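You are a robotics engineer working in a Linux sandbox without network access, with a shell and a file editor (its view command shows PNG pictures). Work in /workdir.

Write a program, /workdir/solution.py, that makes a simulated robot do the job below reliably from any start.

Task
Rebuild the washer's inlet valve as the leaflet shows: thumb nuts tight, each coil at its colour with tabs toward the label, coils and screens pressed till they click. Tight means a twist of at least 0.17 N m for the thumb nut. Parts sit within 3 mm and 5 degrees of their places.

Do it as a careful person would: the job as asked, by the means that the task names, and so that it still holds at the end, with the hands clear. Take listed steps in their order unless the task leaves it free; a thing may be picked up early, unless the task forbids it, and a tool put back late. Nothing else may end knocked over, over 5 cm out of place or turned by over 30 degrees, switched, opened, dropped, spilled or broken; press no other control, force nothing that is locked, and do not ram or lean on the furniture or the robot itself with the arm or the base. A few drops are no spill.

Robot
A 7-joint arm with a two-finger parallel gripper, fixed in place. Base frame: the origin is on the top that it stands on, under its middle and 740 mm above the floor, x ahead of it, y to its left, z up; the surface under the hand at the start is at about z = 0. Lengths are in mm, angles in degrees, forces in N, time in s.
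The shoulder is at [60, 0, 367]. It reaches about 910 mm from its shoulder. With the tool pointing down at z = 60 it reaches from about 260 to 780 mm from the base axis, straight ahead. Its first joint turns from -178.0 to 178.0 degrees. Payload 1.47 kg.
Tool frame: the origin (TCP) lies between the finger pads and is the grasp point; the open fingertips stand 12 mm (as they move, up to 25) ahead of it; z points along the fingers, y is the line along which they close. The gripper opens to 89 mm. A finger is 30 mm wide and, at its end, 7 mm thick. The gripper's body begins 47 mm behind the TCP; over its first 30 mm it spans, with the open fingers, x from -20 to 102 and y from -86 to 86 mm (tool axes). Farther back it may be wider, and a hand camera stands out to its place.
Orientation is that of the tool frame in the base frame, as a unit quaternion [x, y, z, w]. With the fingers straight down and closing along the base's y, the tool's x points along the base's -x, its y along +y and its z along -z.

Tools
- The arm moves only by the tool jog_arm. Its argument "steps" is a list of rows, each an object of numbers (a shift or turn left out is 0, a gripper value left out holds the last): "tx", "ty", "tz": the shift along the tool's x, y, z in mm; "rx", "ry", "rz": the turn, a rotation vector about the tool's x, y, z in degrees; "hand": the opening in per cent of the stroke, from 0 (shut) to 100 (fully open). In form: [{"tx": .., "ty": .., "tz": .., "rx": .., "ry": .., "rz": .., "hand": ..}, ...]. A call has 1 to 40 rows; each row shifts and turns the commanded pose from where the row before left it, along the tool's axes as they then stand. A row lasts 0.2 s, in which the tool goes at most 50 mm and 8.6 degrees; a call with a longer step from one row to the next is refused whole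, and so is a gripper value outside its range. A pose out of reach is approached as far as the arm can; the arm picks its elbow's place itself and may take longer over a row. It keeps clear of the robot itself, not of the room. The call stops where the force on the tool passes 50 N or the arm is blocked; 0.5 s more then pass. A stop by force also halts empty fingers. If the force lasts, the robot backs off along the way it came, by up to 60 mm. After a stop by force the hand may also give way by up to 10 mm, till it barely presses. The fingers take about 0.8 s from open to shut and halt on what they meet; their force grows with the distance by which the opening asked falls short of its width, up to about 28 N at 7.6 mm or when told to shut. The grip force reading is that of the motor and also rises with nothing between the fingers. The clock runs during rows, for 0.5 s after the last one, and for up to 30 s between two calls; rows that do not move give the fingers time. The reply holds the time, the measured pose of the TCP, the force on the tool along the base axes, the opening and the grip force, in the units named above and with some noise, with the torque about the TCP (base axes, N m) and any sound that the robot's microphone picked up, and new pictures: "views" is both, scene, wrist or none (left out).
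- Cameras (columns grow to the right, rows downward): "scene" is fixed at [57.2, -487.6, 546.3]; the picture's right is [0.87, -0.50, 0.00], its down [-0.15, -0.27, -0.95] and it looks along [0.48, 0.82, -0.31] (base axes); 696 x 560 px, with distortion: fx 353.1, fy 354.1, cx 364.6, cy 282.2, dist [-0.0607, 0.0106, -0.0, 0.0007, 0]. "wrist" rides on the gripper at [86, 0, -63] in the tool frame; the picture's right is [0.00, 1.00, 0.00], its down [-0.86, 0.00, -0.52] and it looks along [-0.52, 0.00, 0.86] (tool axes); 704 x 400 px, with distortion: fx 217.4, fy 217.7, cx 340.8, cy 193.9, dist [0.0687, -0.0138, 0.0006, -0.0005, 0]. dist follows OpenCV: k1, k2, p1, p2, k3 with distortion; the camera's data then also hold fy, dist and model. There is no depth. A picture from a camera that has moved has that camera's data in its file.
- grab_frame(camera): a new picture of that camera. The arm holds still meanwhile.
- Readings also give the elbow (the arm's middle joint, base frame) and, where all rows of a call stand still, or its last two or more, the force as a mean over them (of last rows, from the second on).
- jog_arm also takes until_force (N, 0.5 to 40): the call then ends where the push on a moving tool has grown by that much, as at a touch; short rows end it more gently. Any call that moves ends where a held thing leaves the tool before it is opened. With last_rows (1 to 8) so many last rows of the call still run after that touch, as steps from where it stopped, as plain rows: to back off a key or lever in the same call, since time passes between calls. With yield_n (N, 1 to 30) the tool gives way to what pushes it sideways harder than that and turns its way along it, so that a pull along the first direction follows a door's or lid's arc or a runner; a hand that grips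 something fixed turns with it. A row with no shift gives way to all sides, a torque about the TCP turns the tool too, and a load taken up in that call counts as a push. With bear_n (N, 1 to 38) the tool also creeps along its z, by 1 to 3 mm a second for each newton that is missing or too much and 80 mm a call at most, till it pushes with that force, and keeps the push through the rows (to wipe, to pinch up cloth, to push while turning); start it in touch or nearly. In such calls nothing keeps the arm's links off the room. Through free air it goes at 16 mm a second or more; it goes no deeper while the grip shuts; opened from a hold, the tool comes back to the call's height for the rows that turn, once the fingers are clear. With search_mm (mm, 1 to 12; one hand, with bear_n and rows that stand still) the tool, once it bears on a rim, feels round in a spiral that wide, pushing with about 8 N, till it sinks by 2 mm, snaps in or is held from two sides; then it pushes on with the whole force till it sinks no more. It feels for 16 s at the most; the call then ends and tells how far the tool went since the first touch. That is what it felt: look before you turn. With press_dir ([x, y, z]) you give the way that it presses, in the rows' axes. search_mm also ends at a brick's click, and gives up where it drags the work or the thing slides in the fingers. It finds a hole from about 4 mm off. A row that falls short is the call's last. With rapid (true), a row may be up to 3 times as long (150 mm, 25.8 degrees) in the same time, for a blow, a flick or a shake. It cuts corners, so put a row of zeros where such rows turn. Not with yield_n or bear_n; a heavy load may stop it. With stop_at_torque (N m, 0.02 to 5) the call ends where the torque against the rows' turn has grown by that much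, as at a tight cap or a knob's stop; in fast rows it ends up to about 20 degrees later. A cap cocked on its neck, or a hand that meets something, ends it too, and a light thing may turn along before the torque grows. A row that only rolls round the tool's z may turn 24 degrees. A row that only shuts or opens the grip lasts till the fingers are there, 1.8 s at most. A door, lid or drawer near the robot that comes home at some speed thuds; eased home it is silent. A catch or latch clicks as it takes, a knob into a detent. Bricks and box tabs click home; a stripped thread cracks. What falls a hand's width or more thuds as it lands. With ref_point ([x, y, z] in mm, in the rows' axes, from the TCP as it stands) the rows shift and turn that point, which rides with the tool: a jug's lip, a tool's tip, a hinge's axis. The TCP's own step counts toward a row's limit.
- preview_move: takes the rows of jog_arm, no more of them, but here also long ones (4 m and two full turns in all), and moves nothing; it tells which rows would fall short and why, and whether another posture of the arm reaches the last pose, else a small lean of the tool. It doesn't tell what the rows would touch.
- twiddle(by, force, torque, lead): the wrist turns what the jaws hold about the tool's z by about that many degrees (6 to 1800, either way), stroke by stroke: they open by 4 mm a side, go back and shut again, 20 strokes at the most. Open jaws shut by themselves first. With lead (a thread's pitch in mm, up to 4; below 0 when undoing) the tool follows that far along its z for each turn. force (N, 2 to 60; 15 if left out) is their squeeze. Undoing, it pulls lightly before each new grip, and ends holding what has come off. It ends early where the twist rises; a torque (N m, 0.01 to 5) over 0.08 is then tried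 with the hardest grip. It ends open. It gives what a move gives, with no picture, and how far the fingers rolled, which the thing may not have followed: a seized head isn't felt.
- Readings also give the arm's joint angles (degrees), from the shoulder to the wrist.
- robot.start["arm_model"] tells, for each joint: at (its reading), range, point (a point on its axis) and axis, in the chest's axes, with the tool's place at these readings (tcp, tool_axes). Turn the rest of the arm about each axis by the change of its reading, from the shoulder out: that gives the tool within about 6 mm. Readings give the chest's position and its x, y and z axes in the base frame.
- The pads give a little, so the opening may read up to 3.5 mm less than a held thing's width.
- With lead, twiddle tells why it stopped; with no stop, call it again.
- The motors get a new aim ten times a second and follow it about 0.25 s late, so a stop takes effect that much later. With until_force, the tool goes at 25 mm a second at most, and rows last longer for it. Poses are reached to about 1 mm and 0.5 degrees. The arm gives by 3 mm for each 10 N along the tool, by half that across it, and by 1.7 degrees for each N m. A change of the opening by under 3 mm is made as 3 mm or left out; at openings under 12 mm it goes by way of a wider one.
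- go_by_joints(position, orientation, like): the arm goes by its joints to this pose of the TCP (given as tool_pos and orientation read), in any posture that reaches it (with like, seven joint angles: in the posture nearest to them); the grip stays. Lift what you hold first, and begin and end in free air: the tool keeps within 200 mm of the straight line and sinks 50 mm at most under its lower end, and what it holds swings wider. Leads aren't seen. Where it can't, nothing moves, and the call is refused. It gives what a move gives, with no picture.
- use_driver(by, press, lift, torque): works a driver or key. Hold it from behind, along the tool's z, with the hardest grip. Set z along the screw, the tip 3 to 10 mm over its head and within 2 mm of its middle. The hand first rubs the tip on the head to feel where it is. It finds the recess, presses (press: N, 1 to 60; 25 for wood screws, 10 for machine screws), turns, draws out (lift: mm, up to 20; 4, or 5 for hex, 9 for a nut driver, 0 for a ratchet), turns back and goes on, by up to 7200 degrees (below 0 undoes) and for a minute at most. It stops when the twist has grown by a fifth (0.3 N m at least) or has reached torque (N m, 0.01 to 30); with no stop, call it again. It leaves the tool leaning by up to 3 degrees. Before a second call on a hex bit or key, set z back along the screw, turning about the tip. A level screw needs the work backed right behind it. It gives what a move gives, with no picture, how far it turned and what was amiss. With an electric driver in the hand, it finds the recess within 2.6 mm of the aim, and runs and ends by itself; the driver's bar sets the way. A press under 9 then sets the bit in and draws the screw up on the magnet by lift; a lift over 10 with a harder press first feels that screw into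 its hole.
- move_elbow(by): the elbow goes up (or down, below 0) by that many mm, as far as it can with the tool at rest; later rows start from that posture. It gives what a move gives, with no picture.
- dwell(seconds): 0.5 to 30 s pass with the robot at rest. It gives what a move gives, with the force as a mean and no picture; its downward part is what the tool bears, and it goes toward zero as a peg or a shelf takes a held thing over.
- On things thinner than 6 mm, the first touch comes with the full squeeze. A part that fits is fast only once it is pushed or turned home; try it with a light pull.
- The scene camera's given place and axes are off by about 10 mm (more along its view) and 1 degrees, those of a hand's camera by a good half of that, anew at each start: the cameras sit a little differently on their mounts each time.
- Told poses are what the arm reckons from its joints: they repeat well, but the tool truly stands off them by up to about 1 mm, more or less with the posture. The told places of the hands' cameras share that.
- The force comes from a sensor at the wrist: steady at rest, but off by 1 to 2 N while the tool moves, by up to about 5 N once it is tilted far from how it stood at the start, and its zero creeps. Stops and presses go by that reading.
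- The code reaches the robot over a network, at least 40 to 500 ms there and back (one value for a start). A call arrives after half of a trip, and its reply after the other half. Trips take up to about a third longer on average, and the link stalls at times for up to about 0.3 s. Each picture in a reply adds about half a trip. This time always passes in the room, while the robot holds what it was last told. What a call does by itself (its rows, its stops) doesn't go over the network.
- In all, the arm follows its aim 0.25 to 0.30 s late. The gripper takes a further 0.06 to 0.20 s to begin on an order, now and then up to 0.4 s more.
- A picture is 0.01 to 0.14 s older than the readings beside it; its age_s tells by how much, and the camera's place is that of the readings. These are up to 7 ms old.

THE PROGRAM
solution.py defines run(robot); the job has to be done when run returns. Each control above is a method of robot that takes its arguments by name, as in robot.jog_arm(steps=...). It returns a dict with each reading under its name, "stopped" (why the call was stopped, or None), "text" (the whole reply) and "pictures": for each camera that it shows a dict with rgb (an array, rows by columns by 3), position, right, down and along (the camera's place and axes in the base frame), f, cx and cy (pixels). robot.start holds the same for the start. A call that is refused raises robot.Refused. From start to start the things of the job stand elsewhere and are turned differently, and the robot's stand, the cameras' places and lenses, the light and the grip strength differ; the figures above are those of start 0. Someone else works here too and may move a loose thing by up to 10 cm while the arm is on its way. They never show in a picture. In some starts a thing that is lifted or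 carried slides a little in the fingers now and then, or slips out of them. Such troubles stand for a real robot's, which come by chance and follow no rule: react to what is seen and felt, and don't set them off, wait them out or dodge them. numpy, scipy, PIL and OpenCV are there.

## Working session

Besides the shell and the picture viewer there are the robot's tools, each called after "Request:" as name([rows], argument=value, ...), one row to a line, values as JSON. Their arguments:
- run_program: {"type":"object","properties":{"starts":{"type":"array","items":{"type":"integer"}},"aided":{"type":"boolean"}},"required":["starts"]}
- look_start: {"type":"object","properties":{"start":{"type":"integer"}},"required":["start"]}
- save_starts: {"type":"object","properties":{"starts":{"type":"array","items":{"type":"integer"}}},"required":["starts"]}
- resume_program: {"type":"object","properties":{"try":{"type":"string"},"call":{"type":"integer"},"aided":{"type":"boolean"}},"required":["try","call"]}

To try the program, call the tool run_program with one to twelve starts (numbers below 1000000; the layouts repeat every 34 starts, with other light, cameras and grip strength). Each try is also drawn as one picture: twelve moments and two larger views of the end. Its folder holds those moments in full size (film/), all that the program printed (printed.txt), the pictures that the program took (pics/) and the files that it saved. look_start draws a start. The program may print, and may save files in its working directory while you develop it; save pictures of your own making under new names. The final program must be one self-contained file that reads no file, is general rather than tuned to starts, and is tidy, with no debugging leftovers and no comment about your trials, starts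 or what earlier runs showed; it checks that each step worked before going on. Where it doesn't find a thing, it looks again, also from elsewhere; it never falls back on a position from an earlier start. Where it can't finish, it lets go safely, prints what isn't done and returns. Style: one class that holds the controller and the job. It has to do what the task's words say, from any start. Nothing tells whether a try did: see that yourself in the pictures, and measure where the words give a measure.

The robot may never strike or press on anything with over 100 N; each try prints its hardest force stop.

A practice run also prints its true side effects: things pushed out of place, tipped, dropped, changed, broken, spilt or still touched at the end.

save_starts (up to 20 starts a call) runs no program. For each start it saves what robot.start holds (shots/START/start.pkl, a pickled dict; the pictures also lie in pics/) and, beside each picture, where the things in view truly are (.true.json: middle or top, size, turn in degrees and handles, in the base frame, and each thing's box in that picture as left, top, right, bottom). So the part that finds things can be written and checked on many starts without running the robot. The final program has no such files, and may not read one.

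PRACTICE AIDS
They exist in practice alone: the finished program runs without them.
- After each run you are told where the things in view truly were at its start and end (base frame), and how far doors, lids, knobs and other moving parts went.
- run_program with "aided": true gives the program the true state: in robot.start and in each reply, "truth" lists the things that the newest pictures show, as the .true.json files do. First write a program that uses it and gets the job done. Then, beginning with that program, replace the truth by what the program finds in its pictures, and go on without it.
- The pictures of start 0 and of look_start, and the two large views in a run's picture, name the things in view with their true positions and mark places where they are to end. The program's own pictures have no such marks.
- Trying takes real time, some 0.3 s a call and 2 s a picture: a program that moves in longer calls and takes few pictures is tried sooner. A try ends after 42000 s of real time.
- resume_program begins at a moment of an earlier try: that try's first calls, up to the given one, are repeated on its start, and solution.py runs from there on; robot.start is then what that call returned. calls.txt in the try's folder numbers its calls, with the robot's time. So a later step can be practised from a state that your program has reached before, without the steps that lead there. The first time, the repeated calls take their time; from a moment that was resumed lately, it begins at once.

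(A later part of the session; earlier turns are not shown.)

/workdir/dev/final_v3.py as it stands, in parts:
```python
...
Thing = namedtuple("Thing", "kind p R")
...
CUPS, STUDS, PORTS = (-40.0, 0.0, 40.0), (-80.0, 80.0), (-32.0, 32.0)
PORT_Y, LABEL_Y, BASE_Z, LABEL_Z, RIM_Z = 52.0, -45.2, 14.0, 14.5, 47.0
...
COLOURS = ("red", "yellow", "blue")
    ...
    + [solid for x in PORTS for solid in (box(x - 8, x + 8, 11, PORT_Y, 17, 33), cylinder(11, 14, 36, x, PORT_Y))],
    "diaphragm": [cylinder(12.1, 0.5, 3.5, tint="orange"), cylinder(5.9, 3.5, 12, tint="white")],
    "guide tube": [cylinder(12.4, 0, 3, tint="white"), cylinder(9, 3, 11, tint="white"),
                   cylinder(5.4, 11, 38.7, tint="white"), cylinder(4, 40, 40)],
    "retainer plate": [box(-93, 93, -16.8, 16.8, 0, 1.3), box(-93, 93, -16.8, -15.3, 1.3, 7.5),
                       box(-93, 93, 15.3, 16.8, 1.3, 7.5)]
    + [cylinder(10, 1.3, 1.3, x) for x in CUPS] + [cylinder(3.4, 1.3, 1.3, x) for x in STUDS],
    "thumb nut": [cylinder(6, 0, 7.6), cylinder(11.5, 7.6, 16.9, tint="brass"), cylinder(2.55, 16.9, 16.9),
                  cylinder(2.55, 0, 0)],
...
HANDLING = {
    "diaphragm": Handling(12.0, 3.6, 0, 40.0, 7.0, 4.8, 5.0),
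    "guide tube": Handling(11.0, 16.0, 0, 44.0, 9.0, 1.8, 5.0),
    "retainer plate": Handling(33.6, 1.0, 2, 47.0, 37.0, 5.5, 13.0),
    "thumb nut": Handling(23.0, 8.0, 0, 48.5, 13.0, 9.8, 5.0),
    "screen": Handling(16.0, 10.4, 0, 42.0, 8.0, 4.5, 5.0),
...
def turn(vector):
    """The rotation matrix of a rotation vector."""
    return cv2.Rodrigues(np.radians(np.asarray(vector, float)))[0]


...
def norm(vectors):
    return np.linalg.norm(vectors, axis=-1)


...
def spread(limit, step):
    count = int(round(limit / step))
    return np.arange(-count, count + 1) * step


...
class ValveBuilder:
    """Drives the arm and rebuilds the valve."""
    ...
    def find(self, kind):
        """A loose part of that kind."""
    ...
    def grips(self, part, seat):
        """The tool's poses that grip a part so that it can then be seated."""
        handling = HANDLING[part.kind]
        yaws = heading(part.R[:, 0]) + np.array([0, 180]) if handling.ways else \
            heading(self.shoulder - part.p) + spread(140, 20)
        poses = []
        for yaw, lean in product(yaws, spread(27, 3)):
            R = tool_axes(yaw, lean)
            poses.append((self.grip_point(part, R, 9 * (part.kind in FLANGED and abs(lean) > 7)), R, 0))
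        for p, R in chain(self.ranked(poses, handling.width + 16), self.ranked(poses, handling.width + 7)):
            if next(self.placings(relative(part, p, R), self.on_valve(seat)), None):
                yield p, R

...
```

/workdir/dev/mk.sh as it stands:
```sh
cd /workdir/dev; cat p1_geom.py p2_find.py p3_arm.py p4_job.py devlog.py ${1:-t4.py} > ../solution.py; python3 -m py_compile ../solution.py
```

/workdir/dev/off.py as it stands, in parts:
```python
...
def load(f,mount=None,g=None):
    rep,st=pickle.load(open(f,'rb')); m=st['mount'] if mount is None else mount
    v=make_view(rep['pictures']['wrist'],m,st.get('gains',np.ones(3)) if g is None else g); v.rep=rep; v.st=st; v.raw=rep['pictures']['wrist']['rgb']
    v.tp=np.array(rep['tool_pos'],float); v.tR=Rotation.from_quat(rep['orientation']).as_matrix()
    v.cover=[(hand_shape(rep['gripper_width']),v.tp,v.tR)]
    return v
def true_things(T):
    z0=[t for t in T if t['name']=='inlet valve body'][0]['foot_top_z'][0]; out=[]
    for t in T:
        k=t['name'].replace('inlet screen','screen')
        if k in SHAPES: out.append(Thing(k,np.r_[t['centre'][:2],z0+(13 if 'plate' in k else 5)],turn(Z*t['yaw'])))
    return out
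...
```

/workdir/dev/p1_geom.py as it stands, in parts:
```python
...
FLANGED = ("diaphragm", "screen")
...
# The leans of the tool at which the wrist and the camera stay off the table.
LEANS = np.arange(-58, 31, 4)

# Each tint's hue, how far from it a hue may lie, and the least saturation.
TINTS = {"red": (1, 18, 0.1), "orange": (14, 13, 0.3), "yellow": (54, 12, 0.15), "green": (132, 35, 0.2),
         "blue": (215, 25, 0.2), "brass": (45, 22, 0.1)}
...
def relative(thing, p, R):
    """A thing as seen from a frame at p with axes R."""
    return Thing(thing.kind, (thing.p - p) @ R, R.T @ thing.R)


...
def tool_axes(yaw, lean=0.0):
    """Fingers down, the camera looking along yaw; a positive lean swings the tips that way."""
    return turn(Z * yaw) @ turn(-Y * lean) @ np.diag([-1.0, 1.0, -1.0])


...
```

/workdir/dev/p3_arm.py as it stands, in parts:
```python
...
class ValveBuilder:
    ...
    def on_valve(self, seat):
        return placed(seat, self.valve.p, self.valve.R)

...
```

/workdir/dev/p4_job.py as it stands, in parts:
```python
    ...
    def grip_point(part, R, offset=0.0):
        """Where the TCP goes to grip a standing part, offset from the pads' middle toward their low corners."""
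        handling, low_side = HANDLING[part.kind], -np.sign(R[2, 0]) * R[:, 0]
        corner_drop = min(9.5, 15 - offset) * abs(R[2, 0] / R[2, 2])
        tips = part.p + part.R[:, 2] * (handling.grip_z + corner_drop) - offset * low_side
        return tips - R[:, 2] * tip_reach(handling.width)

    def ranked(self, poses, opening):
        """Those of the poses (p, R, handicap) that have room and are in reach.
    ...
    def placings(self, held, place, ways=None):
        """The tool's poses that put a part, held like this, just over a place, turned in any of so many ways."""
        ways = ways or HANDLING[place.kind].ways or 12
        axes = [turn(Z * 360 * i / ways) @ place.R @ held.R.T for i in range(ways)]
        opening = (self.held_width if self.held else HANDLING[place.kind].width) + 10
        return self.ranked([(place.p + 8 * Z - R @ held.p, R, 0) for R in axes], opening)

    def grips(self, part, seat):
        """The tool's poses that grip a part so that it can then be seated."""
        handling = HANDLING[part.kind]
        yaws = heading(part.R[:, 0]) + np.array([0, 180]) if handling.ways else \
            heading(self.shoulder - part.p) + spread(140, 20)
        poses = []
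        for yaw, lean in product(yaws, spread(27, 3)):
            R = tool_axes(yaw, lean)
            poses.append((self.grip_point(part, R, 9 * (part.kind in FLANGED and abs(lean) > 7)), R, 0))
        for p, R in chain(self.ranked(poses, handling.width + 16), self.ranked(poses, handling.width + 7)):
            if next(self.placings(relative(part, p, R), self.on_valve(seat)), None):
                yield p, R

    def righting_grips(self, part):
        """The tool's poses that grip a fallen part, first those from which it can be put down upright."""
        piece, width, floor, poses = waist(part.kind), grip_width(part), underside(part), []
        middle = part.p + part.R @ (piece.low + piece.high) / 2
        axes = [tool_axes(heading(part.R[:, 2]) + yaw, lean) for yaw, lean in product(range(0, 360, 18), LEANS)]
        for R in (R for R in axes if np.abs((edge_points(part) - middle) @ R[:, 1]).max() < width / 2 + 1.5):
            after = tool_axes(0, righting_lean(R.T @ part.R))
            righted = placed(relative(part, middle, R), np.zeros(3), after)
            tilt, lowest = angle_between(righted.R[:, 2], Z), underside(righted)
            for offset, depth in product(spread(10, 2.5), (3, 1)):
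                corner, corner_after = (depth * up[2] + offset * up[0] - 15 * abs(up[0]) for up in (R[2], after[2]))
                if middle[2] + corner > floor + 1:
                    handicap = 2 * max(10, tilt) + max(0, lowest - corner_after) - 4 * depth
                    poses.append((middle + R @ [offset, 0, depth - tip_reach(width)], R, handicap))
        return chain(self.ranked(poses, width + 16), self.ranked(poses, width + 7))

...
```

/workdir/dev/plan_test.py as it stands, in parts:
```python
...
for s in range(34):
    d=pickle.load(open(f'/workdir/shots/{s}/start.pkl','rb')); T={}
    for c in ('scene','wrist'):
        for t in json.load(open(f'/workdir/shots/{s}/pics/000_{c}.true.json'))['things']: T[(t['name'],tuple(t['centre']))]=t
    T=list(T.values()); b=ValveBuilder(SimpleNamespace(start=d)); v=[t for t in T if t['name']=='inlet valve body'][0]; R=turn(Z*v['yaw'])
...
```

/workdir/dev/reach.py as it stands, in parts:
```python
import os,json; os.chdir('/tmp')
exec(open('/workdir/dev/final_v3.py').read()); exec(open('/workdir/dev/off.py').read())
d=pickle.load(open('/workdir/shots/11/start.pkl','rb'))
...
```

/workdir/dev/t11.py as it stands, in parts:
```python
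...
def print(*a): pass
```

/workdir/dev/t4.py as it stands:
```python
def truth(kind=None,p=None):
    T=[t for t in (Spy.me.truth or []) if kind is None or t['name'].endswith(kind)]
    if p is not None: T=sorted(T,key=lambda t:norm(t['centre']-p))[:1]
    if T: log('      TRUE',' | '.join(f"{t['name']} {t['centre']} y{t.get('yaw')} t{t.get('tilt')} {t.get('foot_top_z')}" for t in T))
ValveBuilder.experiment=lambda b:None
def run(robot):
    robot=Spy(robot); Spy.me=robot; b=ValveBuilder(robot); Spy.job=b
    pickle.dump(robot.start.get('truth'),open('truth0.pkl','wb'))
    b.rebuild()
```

```bash
cd /workdir/runs; grep -H " press [34]0" 0{2[3-9],30}_*/log.txt | cut -c1-150 | awk 'NR%4==0' | head -24; echo; grep -H " press 40" 0{2[3-9],30}_*/log.txt | cut -c1-150 | head; echo; cat 0{1,2,3}*_*/spy.txt | grep -o "g[0-9.]* [a-z].*" | sed 's/^g[0-9.]* //; s/[0-9.-]\+/N/g; s/{.*//' | cut -c1-150 | sort | uniq -c | sort -rn | head -20
```

```text
023_start159/log.txt:#436 press 40 [0.30 -0.83 0.62] (-0.40, 1.90, 4.90) snap
023_start160/log.txt:#442 press 30 [0.19 0.19 0.62] (-1.50, -1.20, 4.60) snap
023_start163/log.txt:#371 press 30 [-0.89 -0.45 -2.83] (-0.80, 0.10, 1.70) None
023_start163/log.txt:#426 press 30 [-1.21 0.35 -1.73] (-1.40, 0.60, -1.80) snap
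023_start164/log.txt:#480 press 30 [-0.41 -0.25 0.62] (-1.50, 0.30, 4.20) snap
023_start165/log.txt:#462 press 30 [-0.51 0.53 0.42] (-1.40, -0.10, 4.70) snap
023_start167/log.txt:#419 press 30 [0.26 0.29 -0.03] (0.30, 0.10, 0.40) snap
023_start168/log.txt:#450 press 30 [1.32 -0.29 0.42] (-1.90, -0.10, 5.20) snap
024_start170/log.txt:#567 press 30 [1.28 -0.09 0.32] (0.90, -0.80, 4.00) snap
024_start171/log.txt:#1127 press 30 [0.21 0.22 0.92] (-1.60, 1.20, 3.90) snap
024_start173/log.txt:#1037 press 30 [1.03 -0.82 0.42] (-0.60, -0.10, 3.50) snap
024_start173/log.txt:#1172 press 40 [-0.83 -2.31 -6.78] (-5.70, 11.30, 31.00) None
024_start177/log.txt:#804 press 30 [1.18 0.06 0.42] (-1.00, 0.60, 4.10) snap
024_start178/log.txt:#587 press 30 [-0.84 -0.40 0.82] (-1.80, 0.90, 4.40) snap
025_start179/log.txt:#1232 press 30 [1.29 0.41 0.52] (-0.60, -0.20, 3.30) snap
025_start179/log.txt:#1284 press 40 [3.11 -0.35 -6.48] (-8.30, -2.90, 27.90) None
025_start180/log.txt:#1053 press 30 [1.33 0.11 0.52] (-0.10, -0.40, 3.00) snap
025_start181/log.txt:#893 press 30 [0.72 1.42 0.32] (0.00, -0.70, 4.20) snap
025_start183/log.txt:#1309 press 30 [-0.03 0.23 0.52] (-0.80, -1.20, 4.20) snap
025_start184/log.txt:#1155 press 40 [0.37 1.40 -2.68] (-1.20, -1.50, 5.00) None
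025_start185/log.txt:#909 press 30 [-0.93 -0.14 0.52] (-1.30, 0.60, 3.00) snap
027_start207/log.txt:#498 press 30 [0.21 1.22 0.32] (0.10, 0.30, 4.10) snap
030_start214/log.txt:#482 press 30 [1.14 0.47 0.32] (-1.10, -2.20, 3.80) snap
030_start215/log.txt:#477 press 30 [0.76 0.93 0.52] (-0.60, -0.80, 3.90) snap

023_start159/log.txt:#436 press 40 [0.30 -0.83 0.62] (-0.40, 1.90, 4.90) snap
023_start163/log.txt:#372 press 40 [-0.49 -0.15 -2.83] (-0.70, 0.10, 1.10) None
023_start163/log.txt:#382 press 40 [0.11 0.05 -2.83] (-0.60, -0.10, 1.20) None
024_start171/log.txt:#964 press 40 [0.27 -0.90 0.07] (-0.30, -0.70, 0.90) snap
024_start173/log.txt:#1161 press 40 [0.07 -1.11 -6.78] (-5.10, 12.70, 31.60) None
024_start173/log.txt:#1172 press 40 [-0.83 -2.31 -6.78] (-5.70, 11.30, 31.00) None
025_start179/log.txt:#1273 press 40 [4.21 0.45 -6.58] (-6.20, -3.50, 26.50) None
025_start179/log.txt:#1284 press 40 [3.11 -0.35 -6.48] (-8.30, -2.90, 27.90) None
025_start184/log.txt:#1155 press 40 [0.37 1.40 -2.68] (-1.20, -1.50, 5.00) None
025_start184/log.txt:#1166 press 40 [-0.03 1.60 -2.68] (-0.80, 1.00, 4.30) None

   2539 stopped in row N: force 
    121 the twist at the wrist rose to the torque asked for 
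    115 stopped in row N: it sank and bears again, or is held from two sides; the commanded pose is now the measured one 
     50 moved
     25 stopped in row N: the held thing left the tool; the commanded pose is now the measured one 
     14 the force on the tool passed its limit at N N (the readings are from after the stop); the commanded pose is now the measured one 
      8 stopped in row N: the force on the tool passed its limit at N N (the readings are from after the stop); the commanded pose is now the measured one 
      1 the held thing left the tool; the commanded pose is now the measured one  J[N, N, N, N, N, N, N]
```

```bash
cd /workdir/runs; python3 - <<'E'
import json,glob,re
for run in ('039_start247','031_start236'):
    C=[l.split() for l in open(run+'/calls.txt')]
    T=[float(c[1]) for c in C]; 
    print(run,len(C))
    out=[]
    for i in range(1,len(C)):
        d=T[i]-T[i-1]; k=C[i][3]
        out.append(('\n%s:'%C[i][0] if k=='preview_move' else '')+{'jog_arm':'','go_by_joints':'J','preview_move':'P','twiddle':'T'}[k]+'%.1f'%d)
    print(' '.join(out))
E
```

```text
039_start247 551
J3.7 0.9 J4.0 0.9 1.1 0.9 1.3 0.8 J2.5 0.8 1.1 0.9 1.3 0.8 J3.3 0.9 1.2 0.9 1.3 0.8 J2.5 0.8 1.1 0.9 1.3 0.8 J9.7 0.9 1.9 J2.8 1.0 0.8 2.4 J1.8 1.1 0.8 2.2 J3.4 1.3 0.8 1.4 J3.5 1.3 0.8 1.6 J1.7 1.3 0.8 1.8 1.1 J2.1 0.9 0.8 3.6 3.1 1.4 6.5 J1.7 0.9 0.8 1.0 J2.8 0.9 J5.1 0.9 J9.2 0.9 1.4 
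70:P0.0 1.5 0.8 2.4 0.9 1.3 0.8 1.0 1.3 1.4 1.3 1.4 1.5 J1.5 0.9 0.8 3.1 0.8 1.1 5.3 1.3 1.8 1.1 0.8 1.4 J1.7 0.8 0.9 
98:P0.1 1.4 0.8 2.3 0.9 1.3 0.9 0.9 1.3 1.8 1.2 1.5 1.5 J2.5 1.7 0.8 3.1 0.8 1.1 5.2 1.2 1.9 1.0 0.9 1.1 J3.0 0.8 J5.0 0.8 J7.0 0.9 0.8 
130:P0.1 1.4 0.9 2.3 0.8 1.4 0.8 1.0 1.0 2.0 1.8 1.5 1.5 J2.6 1.6 0.9 3.0 0.9 1.1 5.4 1.2 1.9 1.0 0.8 1.7 J1.5 0.8 
157:P0.1 1.5 0.8 2.1 0.8 1.6 0.8 1.0 1.2 1.5 1.3 J2.0 1.7 0.8 2.9 0.8 1.1 4.0 1.0 2.1 1.0 0.8 1.6 J1.5 0.9 
182:P0.0 1.5 0.8 2.1 0.9 1.5 0.9 0.9 1.3 1.4 1.3 J1.5 0.9 0.8 2.9 0.8 1.1 3.9 1.3 1.8 1.1 0.8 1.4 J1.5 0.9 
207:P0.1 1.4 0.9 2.1 0.8 1.6 0.8 1.0 1.2 1.4 1.4 J2.5 1.7 0.8 2.9 0.8 1.1 3.9 1.3 1.8 1.1 0.8 1.2 J3.2 0.9 J7.0 0.9 J8.4 0.8 1.3 
237:P0.1 1.4 0.8 2.3 0.8 1.6 0.8 1.1 1.2 2.4 1.5 J2.2 0.8 0.8 1.6 0.8 1.1 7.4 1.0 1.8 1.1 0.8 2.0 J2.1 0.8 1.3 
263:P0.1 1.6 0.8 2.5 1.7 J2.0 0.8 J13.7 0.8 0.9 
273:P0.1 1.4 0.9 2.4 0.8 1.5 0.9 1.0 1.2 1.4 1.6 J2.3 0.8 0.8 2.5 0.9 1.1 3.2 1.0 2.1 1.4 J2.6 0.8 0.9 3.6 T62.4 T62.3 T31.9 2.1 1.0 0.9 2.4 J2.2 0.8 0.9 
308:P0.1 1.4 0.9 2.5 0.9 1.5 0.9 0.9 1.9 1.4 1.7 J1.9 0.8 0.9 2.4 0.9 1.1 3.2 1.3 2.0 1.5 J3.5 0.8 0.9 3.6 T62.6 T61.1 T22.6 1.9 1.0 0.9 1.7 J2.4 1.1 
342:P0.0 1.5 0.8 2.5 0.8 1.6 0.8 1.0 1.1 2.1 1.2 1.6 1.4 J1.3 0.8 0.9 2.9 0.8 1.2 4.8 2.9 1.2 1.9 1.0 1.1 J1.0 0.8 0.9 1.1 J1.4 0.9 J1.7 0.8 0.9 3.8 1.8 2.1 3.1 1.6 1.3 1.4 1.1 0.8 1.6 J1.4 0.9 
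388:P0.1 1.4 0.8 2.5 0.9 1.3 0.8 1.0 1.1 2.0 1.5 1.4 1.7 J2.5 1.6 0.9 2.9 0.9 1.3 J1.7 0.8 J2.0 0.8 0.9 2.9 0.8 1.1 4.7 2.9 1.2 1.9 1.1 1.0 J1.4 0.9 0.8 1.1 J1.6 0.8 J1.8 0.9 0.8 3.6 1.8 2.2 3.4 1.0 1.3 1.4 1.1 0.8 1.3 J2.4 1.7 1.2 
443:P0.1 1.6 0.8 3.8 0.8 1.6 0.9 1.0 1.3 2.0 1.4 J2.3 0.9 0.8 1.6 0.8 1.2 6.3 1.1 1.8 1.3 0.9 J3.2 0.8 4.0 2.3 3.5 1.0 1.3 1.4 1.3 0.8 1.1 J2.2 0.9 0.8 
479:P0.1 1.4 0.9 3.7 0.8 1.6 0.8 1.1 1.2 2.0 1.4 J1.7 0.9 0.8 1.6 0.8 1.2 6.3 1.0 1.9 1.2 0.9 J2.6 0.8 3.7 2.7 1.0 1.1 1.4 1.3 0.8 1.0 J2.2 0.8 0.9 
514:P0.1 1.4 0.9 3.8 0.9 1.5 0.9 1.0 1.3 2.0 1.5 J2.0 0.9 0.8 1.6 0.8 1.2 6.1 1.1 1.8 1.2 1.0 J2.5 0.9 J2.0 1.0 J2.1 0.8 3.7 2.7 3.3 1.0 1.1 1.4 1.5 0.8 2.6 3.0
031_start236 544
J3.6 1.1 J4.5 1.0 1.3 1.0 1.7 0.9 J2.7 1.0 1.5 0.9 1.5 1.0 J3.5 1.0 1.3 0.9 1.5 1.0 J2.7 1.0 1.3 1.0 1.5 1.0 J9.9 1.0 1.0 2.0 J2.9 1.2 1.0 2.3 J2.0 1.1 1.0 2.6 J3.6 1.2 0.9 1.6 J3.7 1.2 0.9 1.6 J1.9 1.2 0.9 2.1 1.0 J3.0 1.0 1.0 3.8 2.6 1.5 7.1 J1.8 0.9 1.1 1.2 J3.4 0.9 1.0 1.1 J5.8 1.0 0.9 1.2 J5.4 1.0 J5.6 1.0 J8.7 0.9 1.2 
79:P0.2 1.6 1.0 2.5 1.0 1.5 1.0 1.2 1.3 2.1 1.4 1.5 1.8 J2.2 1.7 1.0 3.2 1.0 1.3 4.9 1.4 2.2 1.1 1.0 1.3 J3.0 0.9 J5.6 1.0 0.9 8.1 J1.3 1.1 0.9 
113:P0.3 1.5 1.0 2.5 1.0 1.5 1.0 1.2 1.3 2.3 1.4 1.5 1.7 J1.8 1.0 1.0 3.2 1.0 1.3 5.1 1.2 2.1 1.2 0.9 1.8 J1.7 1.1 1.0 
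141:P0.2 1.6 1.0 2.4 0.9 1.6 1.0 1.1 1.2 2.2 1.3 1.6 1.6 J2.2 1.0 1.0 3.3 1.0 1.2 6.6 1.4 2.0 1.3 1.0 2.0 J2.2 1.0 
168:P0.2 1.6 0.9 2.3 1.0 1.8 0.9 1.2 1.3 1.6 1.4 J2.1 1.8 0.9 3.1 0.9 1.3 3.0 8.1 1.2 2.2 1.1 1.0 1.9 J2.3 1.7 
194:P0.3 1.6 1.0 2.3 1.0 1.7 1.0 1.2 1.3 1.6 1.5 J2.4 1.7 1.0 3.1 0.9 1.3 3.9 1.3 2.1 1.2 0.9 1.8 J1.7 1.0 
219:P0.3 1.5 1.0 2.3 1.0 1.8 0.9 1.2 1.4 1.7 1.6 J2.7 1.7 3.1 1.0 1.3 3.0 2.8 1.1 2.2 1.2 1.0 1.3 J3.2 0.9 J8.3 0.9 J8.9 0.9 1.4 
249:P0.3 1.5 1.0 2.5 1.0 1.8 0.9 1.3 1.3 2.6 1.6 J2.6 1.0 0.9 1.8 0.9 1.3 7.6 1.2 2.1 1.2 1.0 1.9 J2.5 1.0 1.3 
275:P0.3 1.6 0.9 2.5 1.0 1.7 1.0 1.2 1.9 1.6 1.6 J2.7 0.9 1.0 2.6 1.0 1.3 3.4 1.4 2.1 1.5 J2.6 0.9 1.0 3.8 T61.5 T59.9 T32.1 1.9 1.2 1.0 1.8 J2.8 1.0 0.9 
310:P0.3 1.7 1.0 2.5 1.0 1.8 0.9 1.2 1.9 1.6 1.7 J2.3 1.0 1.0 2.6 1.0 1.3 3.4 1.3 2.0 1.5 J2.5 1.0 0.9 3.9 T61.1 T60.3 T22.5 1.9 1.2 1.0 2.1 J2.1 1.1 
344:P0.3 1.6 0.9 2.8 1.0 1.5 1.0 1.2 1.1 2.9 1.6 1.6 1.5 J2.2 1.7 1.0 3.1 1.0 1.3 4.4 4.4 1.4 2.2 1.2 1.2 J1.2 1.0 1.1 3.9 1.3 2.1 2.9 1.3 1.4 1.6 1.1 1.0 1.9 J1.7 0.9 
384:P0.3 1.6 0.9 2.6 1.0 1.6 0.9 1.2 1.4 2.3 1.2 1.6 1.4 J2.0 0.9 1.0 3.1 1.0 1.3 6.1 1.2 2.0 1.4 1.2 J0.9 1.0 1.0 3.9 1.4 2.2 3.2 1.6 1.4 1.6 1.1 1.0 1.5 J2.4 1.0 1.1 
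424:P0.3 1.7 1.0 3.9 1.0 1.8 0.9 1.2 1.4 2.2 1.4 J2.9 0.9 1.0 1.7 1.0 1.3 2.9 9.9 1.2 2.1 1.5 1.0 J2.6 1.1 J2.8 1.0 J2.9 1.0 3.8 2.5 3.0 1.2 1.1 1.6 1.3 1.0 1.3 J1.8 0.9 J5.4 1.0 J3.1 0.9 1.0 
469:P0.3 1.5 1.0 4.0 1.1 1.8 1.0 1.2 1.4 2.2 1.6 J1.9 1.0 0.9 1.6 0.9 1.4 6.2 1.2 2.2 1.3 1.1 J2.7 0.9 J2.9 1.0 J2.9 1.0 3.9 2.7 1.4 1.3 1.5 1.4 1.0 1.3 J3.0 1.0 1.0 
508:P0.3 1.5 1.0 3.9 1.0 1.8 0.9 1.4 1.4 2.2 1.6 J2.2 1.0 1.0 1.7 1.0 1.4 6.1 1.2 2.2 1.4 1.0 J2.8 0.9 J3.0 0.9 J3.0 0.9 3.9 2.7 1.2 1.2 1.5 1.4 1.0 2.7 3.2
```

```bash
cd /workdir/runs; grep -H "passed its limit" 0{1,2,3}*_*/spy.txt | sed 's/(the readings.*measured one//; s/\/spy.txt//; s/the force on the tool passed its limit//' | cut -c1-210; sed -n 296,302p 039_start247/calls.txt; sed -n 331,337p 039_start247/calls.txt
```

```text
012_start45:#93 181.8 jog_arm bear_n=6 search_mm=3 press_dir=[-0.0036028174032093096, -0.007686010460179861, 0.9999639718259679] n=3 -> [357.9, 332.3, 64.9] F[0.1, 0.3, -0.6] T[-0.04, 0.01, 0.0] w11.5 g21.3 sto
013_start103:#82 175.8 jog_arm bear_n=6 search_mm=3 press_dir=[0.0505822561927248, -0.0009604225859378129, 0.998719436552083] n=3 -> [419.4, 145.3, 71.7] F[-0.4, 0.0, -0.4] T[-0.04, 0.01, 0.01] w11.6 g22.2 stop
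013_start103:#142 265.8 jog_arm n=1 hand=3 -> [157.4, 114.6, 39.5] F[2.3, 0.0, 5.1] T[-0.01, 0.02, -0.01] w2.8 g0.0 stopped in row 1:  at 50 N  {'stops so far': '2, the hardest at 50 N'}
017_start102:#577 1398.4 jog_arm n=8 tz=146.23 -> [238.5, 626.1, 261.9] F[-2.6, -0.3, 2.2] T[-0.2, -0.36, -0.12] w88.1 g0.0 stopped in row 8:  at 52 N  {'stops so far': '1, the hardest at 52 N'}
017_start102:#578 1399.8 go_by_joints p=[219.86 619.65 215.03] -> [241.7, 626.4, 261.2] F[-2.9, 1.7, 2.2] T[-0.24, -0.3, -0.07] w88.1 g0.0  at 52 N  {'stops so far': '2, the hardest at 52 N'} J[76.4, 32.9, -2.2
017_start102:#580 1402.3 go_by_joints p=[71.73 295.14 180.70] -> [107.3, 423.3, 262.2] F[-2.0, 0.2, 0.3] T[-0.16, -0.33, -0.12] w88.8 g0.1  at 71 N  {'stops so far': '3, the hardest at 71 N'} J[77.7, -9.8, 6.0,
017_start102:#581 1403.5 go_by_joints p=[47.15 331.11 140.70] -> [86.9, 415.7, 249.1] F[-4.5, -0.2, 8.3] T[-0.19, -0.49, -0.13] w84.9 g0.0  at 81 N  {'stops so far': '4, the hardest at 81 N'} J[78.1, -8.3, 9.7,
017_start102:#582 1404.9 go_by_joints p=[89.39 303.33 143.22] -> [94.1, 404.6, 244.5] F[-5.0, -2.5, 11.7] T[-0.15, -0.57, -0.13] w83.3 g0.1  at 61 N  {'stops so far': '5, the hardest at 81 N'} J[77.1, -11.9, 9.
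017_start102:#583 1406.1 go_by_joints p=[93.36 343.43 140.70] -> [99.4, 409.7, 240.5] F[-7.8, -1.0, 17.7] T[-0.2, -0.88, -0.07] w81.2 g0.2  at 151 N  {'stops so far': '6, the hardest at 151 N'} J[75.2, -8.0, 10
017_start102:#584 1407.9 go_by_joints p=[94.27 265.53 145.69] -> [93.9, 396.0, 245.5] F[-4.9, -3.4, 12.1] T[-0.16, -0.63, -0.24] w82.3 g0.0  at 69 N  {'stops so far': '7, the hardest at 151 N'} J[76.6, -13.3, 7
017_start102:#585 1409.2 go_by_joints p=[65.97 294.48 143.22] -> [84.6, 380.0, 224.5] F[-2.2, 4.7, -0.4] T[-0.3, -0.29, -0.19] w88.8 g0.1  at 92 N  {'stops so far': '8, the hardest at 151 N'} J[78.0, -12.9, 7.2
017_start102:#586 1410.5 go_by_joints p=[37.80 323.29 140.70] -> [60.2, 386.2, 215.2] F[-2.7, 4.3, -0.3] T[-0.35, -0.33, -0.13] w88.3 g0.0  at 85 N  {'stops so far': '9, the hardest at 151 N'} J[85.5, -6.0, 3.8
017_start102:#587 1412.8 go_by_joints p=[77.81 268.24 145.69] -> [85.1, 365.6, 217.1] F[-3.2, 3.8, -1.3] T[-0.3, -0.37, -0.03] w88.1 g0.1  at 66 N  {'stops so far': '10, the hardest at 151 N'} J[89.6, -12.5, 0.
017_start102:#588 1414.2 go_by_joints p=[111.23 291.08 143.22] -> [95.1, 369.9, 223.6] F[-1.2, 3.2, -1.1] T[-0.25, -0.22, 0.01] w88.3 g0.1  at 67 N  {'stops so far': '11, the hardest at 151 N'} J[85.5, -12.9, 3
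017_start102:#589 1415.5 go_by_joints p=[144.49 313.81 140.70] -> [113.5, 382.1, 229.0] F[-1.5, 7.1, 6.4] T[-0.67, -0.6, 0.18] w88.8 g1.6  at 69 N  {'stops so far': '12, the hardest at 151 N'} J[83.4, -9.0, 1.7
017_start102:#593 1425.2 go_by_joints p=[255.41 -56.78 140.70] -> [188.8, 278.1, 217.9] F[-3.8, 0.9, -4.4] T[-0.17, -0.46, 0.01] w88.3 g0.1  at 77 N  {'stops so far': '13, the hardest at 151 N'} J[61.7, -22.9, 
017_start111:#440 1117.9 go_by_joints p=[206.47 343.62 232.27] -> [217.0, 352.0, 256.4] F[-0.7, -2.4, -4.6] T[0.42, -0.13, 0.04] w37.4 g0.0  at 68 N  {'stops so far': '1, the hardest at 68 N'} J[67.4, -24.7, -1
017_start111:#441 1120.3 go_by_joints p=[246.07 427.71 225.87] -> [238.2, 420.9, 232.9] F[-0.3, 0.1, 0.4] T[0.06, -0.06, 0.03] w37.4 g0.0  at 567 N  {'stops so far': '2, the hardest at 567 N'} J[66.1, -1.5, 3.7
018_start123:#658 1397.2 jog_arm until_force=7 n=7 tz=-34.0 -> [647.0, -229.4, 65.7] F[-0.1, -0.1, 0.3] T[0.0, 0.0, -0.02] w28.0 g0.0 stopped in row 7:  at 50 N  {'stops so far': '1, the hardest at 50 N'}
020_start117:#325 595.7 jog_arm until_force=4 n=11 tz=16.0 -> [246.5, -393.8, 70.2] F[-0.8, 0.0, 1.2] T[0.0, -0.09, 0.0] w11.7 g22.1 stopped in row 8:  at 50 N  {'stops so far': '1, the hardest at 50 N'}
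023_start163:#380 895.3 jog_arm until_force=20 n=12 tz=17.0 rz=0.08 -> [395.5, 364.5, 69.8] F[-0.5, 0.6, 0.4] T[-0.13, 0.0, 0.0] w24.8 g20.9 stopped in row 11:  at 50 N  {'stops so far': '1, the hardest at 50 N
023_start168:#90 182.7 jog_arm until_force=4 n=14 tx=-0.08 ty=-0.01 tz=21.0 -> [424.8, 49.9, 69.1] F[-1.4, -0.4, 4.7] T[0.06, -0.09, -0.01] w11.5 g27.8 stopped in row 12:  at 69 N  {'stops so far': '1, the hard
296 484.9 s jog_arm
297 488.5 s jog_arm
298 550.9 s twiddle
299 613.2 s twiddle
300 645.1 s twiddle
301 647.2 s jog_arm
302 648.2 s jog_arm
331 690.7 s jog_arm
332 694.3 s jog_arm
333 756.9 s twiddle
334 818.0 s twiddle
335 840.6 s twiddle
336 842.5 s jog_arm
337 843.5 s jog_arm
```

```bash
cd /workdir/dev; nproc; cat > reach2.py <<'E'
import os,json,sys,re as _re; os.chdir('/tmp')
os.environ['OMP_NUM_THREADS']='1'
src=open('/workdir/dev/final_v3.py').read()
assert 'product(yaws, spread(27, 3))' in src
src=src.replace('product(yaws, spread(27, 3))','product(yaws, range(-45, 28, 3))')
exec(src); exec(open('/workdir/dev/off.py').read())
from multiprocessing import Pool
def one(s):
    rng=np.random.default_rng(s)
    d=pickle.load(open(f'/workdir/shots/{s}/start.pkl','rb')); T={}
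    for c in ('scene','wrist'):
        for t in json.load(open(f'/workdir/shots/{s}/pics/000_{c}.true.json'))['things']: T[(t['name'],tuple(t['centre']))]=t
    T=list(T.values()); b=ValveBuilder(SimpleNamespace(start=d)); v=[t for t in T if t['name']=='inlet valve body'][0]; R=turn(Z*v['yaw'])
    b.valve=Thing('valve',np.r_[v['centre'][:2],v['foot_top_z'][0]]-5*R[:,1],R); b.loose=true_things(T); out=[]
    places = [(kind, x, 0) for kind in ("diaphragm", "guide tube") for x in CUPS] + [("retainer plate", 0, 0)]+[("thumb nut", x, 0) for x in STUDS] + [("screen", x, PORT_Y) for x in PORTS]+[(colour + " coil", x, 0) for colour, x in zip(COLOURS, CUPS)]
    trays={k:np.mean([p.p for p in b.loose if p.kind==k],0) for k in('guide tube','thumb nut')}
    for kind,x,y in places:
        seat = Thing(kind, np.array([x, y, HANDLING[kind].seat_z]), np.eye(3))
        if [p for p in b.loose if p.kind==kind]:
            part=b.find(kind); b.loose=[p for p in b.loose if p is not part]
            c=trays['guide tube' if kind in('diaphragm','guide tube','screen') else 'thumb nut']
            lim=np.array([15,70]) if 'plate' in kind else np.array([85,70])
            P=[q for q in c+np.c_[rng.uniform(-lim,lim,(30,2)),np.zeros(30)]@part.R.T if norm((q-part.p)[:2])<100 and all(norm((q-o.p)[:2])>35 for o in b.loose)]
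            if P:
                q=max(P,key=lambda q:norm((q-b.shoulder)[:2])); r=norm((q-b.shoulder)[:2])
                if r>740:
                    m=Thing(kind,np.r_[q[:2],part.p[2]],turn(Z*rng.uniform(-15,15))@part.R)
                    g=next(b.grips(m,seat),None)
                    out.append(f"{kind.split()[0][:4]}@{r:.0f}:"+('NONE' if g is None else '%d'%round(np.degrees(np.arcsin(-g[1][2,0])))))
        b.fitted.append(seat)
    return s,' '.join(out)
with Pool(4) as p:
    for s,o in p.imap(one,range(34)):
        if o: print(s,o)
E
timeout 560 python3 reach2.py 2>&1 | grep -v Warn
```

```text
2
0 reta@758:-15 thum@786:-21 thum@818:-30 red@811:NONE blue@793:-27
1 thum@750:-12
2 reta@747:-12 thum@781:-21 thum@794:-21 red@793:-24 blue@787:-21
3 diap@753:-15 guid@762:-12 scre@751:-12 scre@756:-15
4 reta@746:-9 thum@748:-9 thum@802:-24 red@785:-27 blue@773:-18
5 reta@747:-9 thum@762:-15 thum@781:-27 red@788:-21 blue@784:-24
6 guid@754:-12
7 diap@741:-12 diap@792:-24 guid@741:-9 guid@782:-18 guid@783:-18 scre@780:-21
8 diap@775:-21 guid@747:-9 guid@749:-9 scre@756:-15
9 reta@748:-12 thum@790:-21 red@789:-21 blue@773:-18
10 reta@742:-9 thum@758:-12 thum@791:-33 red@799:24 blue@782:21
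11 reta@770:-18 thum@782:-18 thum@836:-36 red@817:-33 yell@751:-12 blue@795:-24
12 thum@778:-18 red@783:-21 blue@748:-12
13 thum@770:-15 red@763:-18 blue@751:-12
14 thum@749:-9 red@747:-9 blue@746:-9
15 diap@752:-15 guid@768:-15 guid@777:-18 scre@758:-15
16 reta@743:-9 thum@770:-18 thum@794:-21 red@792:-21 blue@771:-18
17 diap@771:-18 diap@790:-24 guid@769:-15 guid@790:-21 scre@764:-15 scre@762:-15
18 thum@762:-15 red@765:-15 blue@760:-12
19 thum@742:-9 thum@793:-21 red@778:-18 blue@754:-12
20 diap@768:-18 guid@769:-15 guid@765:-15 scre@744:-12
21 thum@784:-21 red@775:-21 blue@753:-12
22 diap@747:-12 guid@750:-12
23 diap@741:-12 guid@765:-15 guid@783:-18 scre@752:-12
24 reta@745:-9 thum@765:-15 thum@808:-27 red@788:-21 blue@781:-21
25 reta@742:-9 thum@783:-18 thum@805:-27 red@808:-27 blue@783:-18
26 diap@748:-12 guid@755:-12 guid@757:-12
27 reta@764:-18 thum@779:-18 thum@818:-30 red@764:-18 blue@788:-27
28 diap@779:-21 guid@752:-12 guid@795:-21 guid@779:-18 scre@753:-15 scre@779:-21
29 diap@787:-24 guid@786:-21 guid@760:-12 scre@742:-12 scre@768:-18
30 diap@809:-33 guid@813:-27 guid@812:-27 scre@796:-24 scre@796:-24
31 diap@757:-15 guid@779:-18 guid@791:-21 scre@766:-18
32 reta@740:-12 thum@761:-15 thum@779:-18 red@779:-18 blue@759:-15
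33 guid@758:-12 guid@763:-15 scre@763:-15
```

```bash
cd /workdir/dev; cat > e47.py <<'E'
s=open('p4_job.py').read()
old=s[s.index('        poses = []\n        for yaw, lean in product(yaws, spread(27, 3))'):s.index('    def righting_grips')]
new='''        for leans, play in product(GRIP_LEANS, (16, 7)):
            poses = []
            for yaw, lean in product(yaws, leans):
                R = tool_axes(yaw, lean)
                poses.append((self.grip_point(part, R, 9 * (part.kind in FLANGED and abs(lean) > 7)), R, 0))
            for p, R in self.ranked(poses, handling.width + play):
                if next(self.placings(relative(part, p, R), self.on_valve(seat)), None):
                    yield p, R

'''
open('p4_job.py','w').write(s.replace(old,new))
s=open('p1_geom.py').read()
s=s.replace('LEANS = np.arange(-58, 31, 4)\n','''LEANS = np.arange(-58, 31, 4)
# The leans at which a standing part is gripped: as a rule, and where it's out of reach at those.
GRIP_LEANS = (range(-27, 28, 3), range(-39, -27, 3))
''')
open('p1_geom.py','w').write(s)
E
python3 e47.py; cat t4.py > t12.py; cat >> t12.py <<'E'
_fill=ValveBuilder.fill
def fill(b,seat):
    global GRIP_LEANS
    GRIP_LEANS=((-36,-33),range(-27,28,3)) if len(b.fitted) in (2,5,8,10,11,13) else (range(-27,28,3),range(-39,-27,3))
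    _fill(b,seat)
ValveBuilder.fill=fill
E
sh mk.sh t12.py
```

```text
(no output)
```

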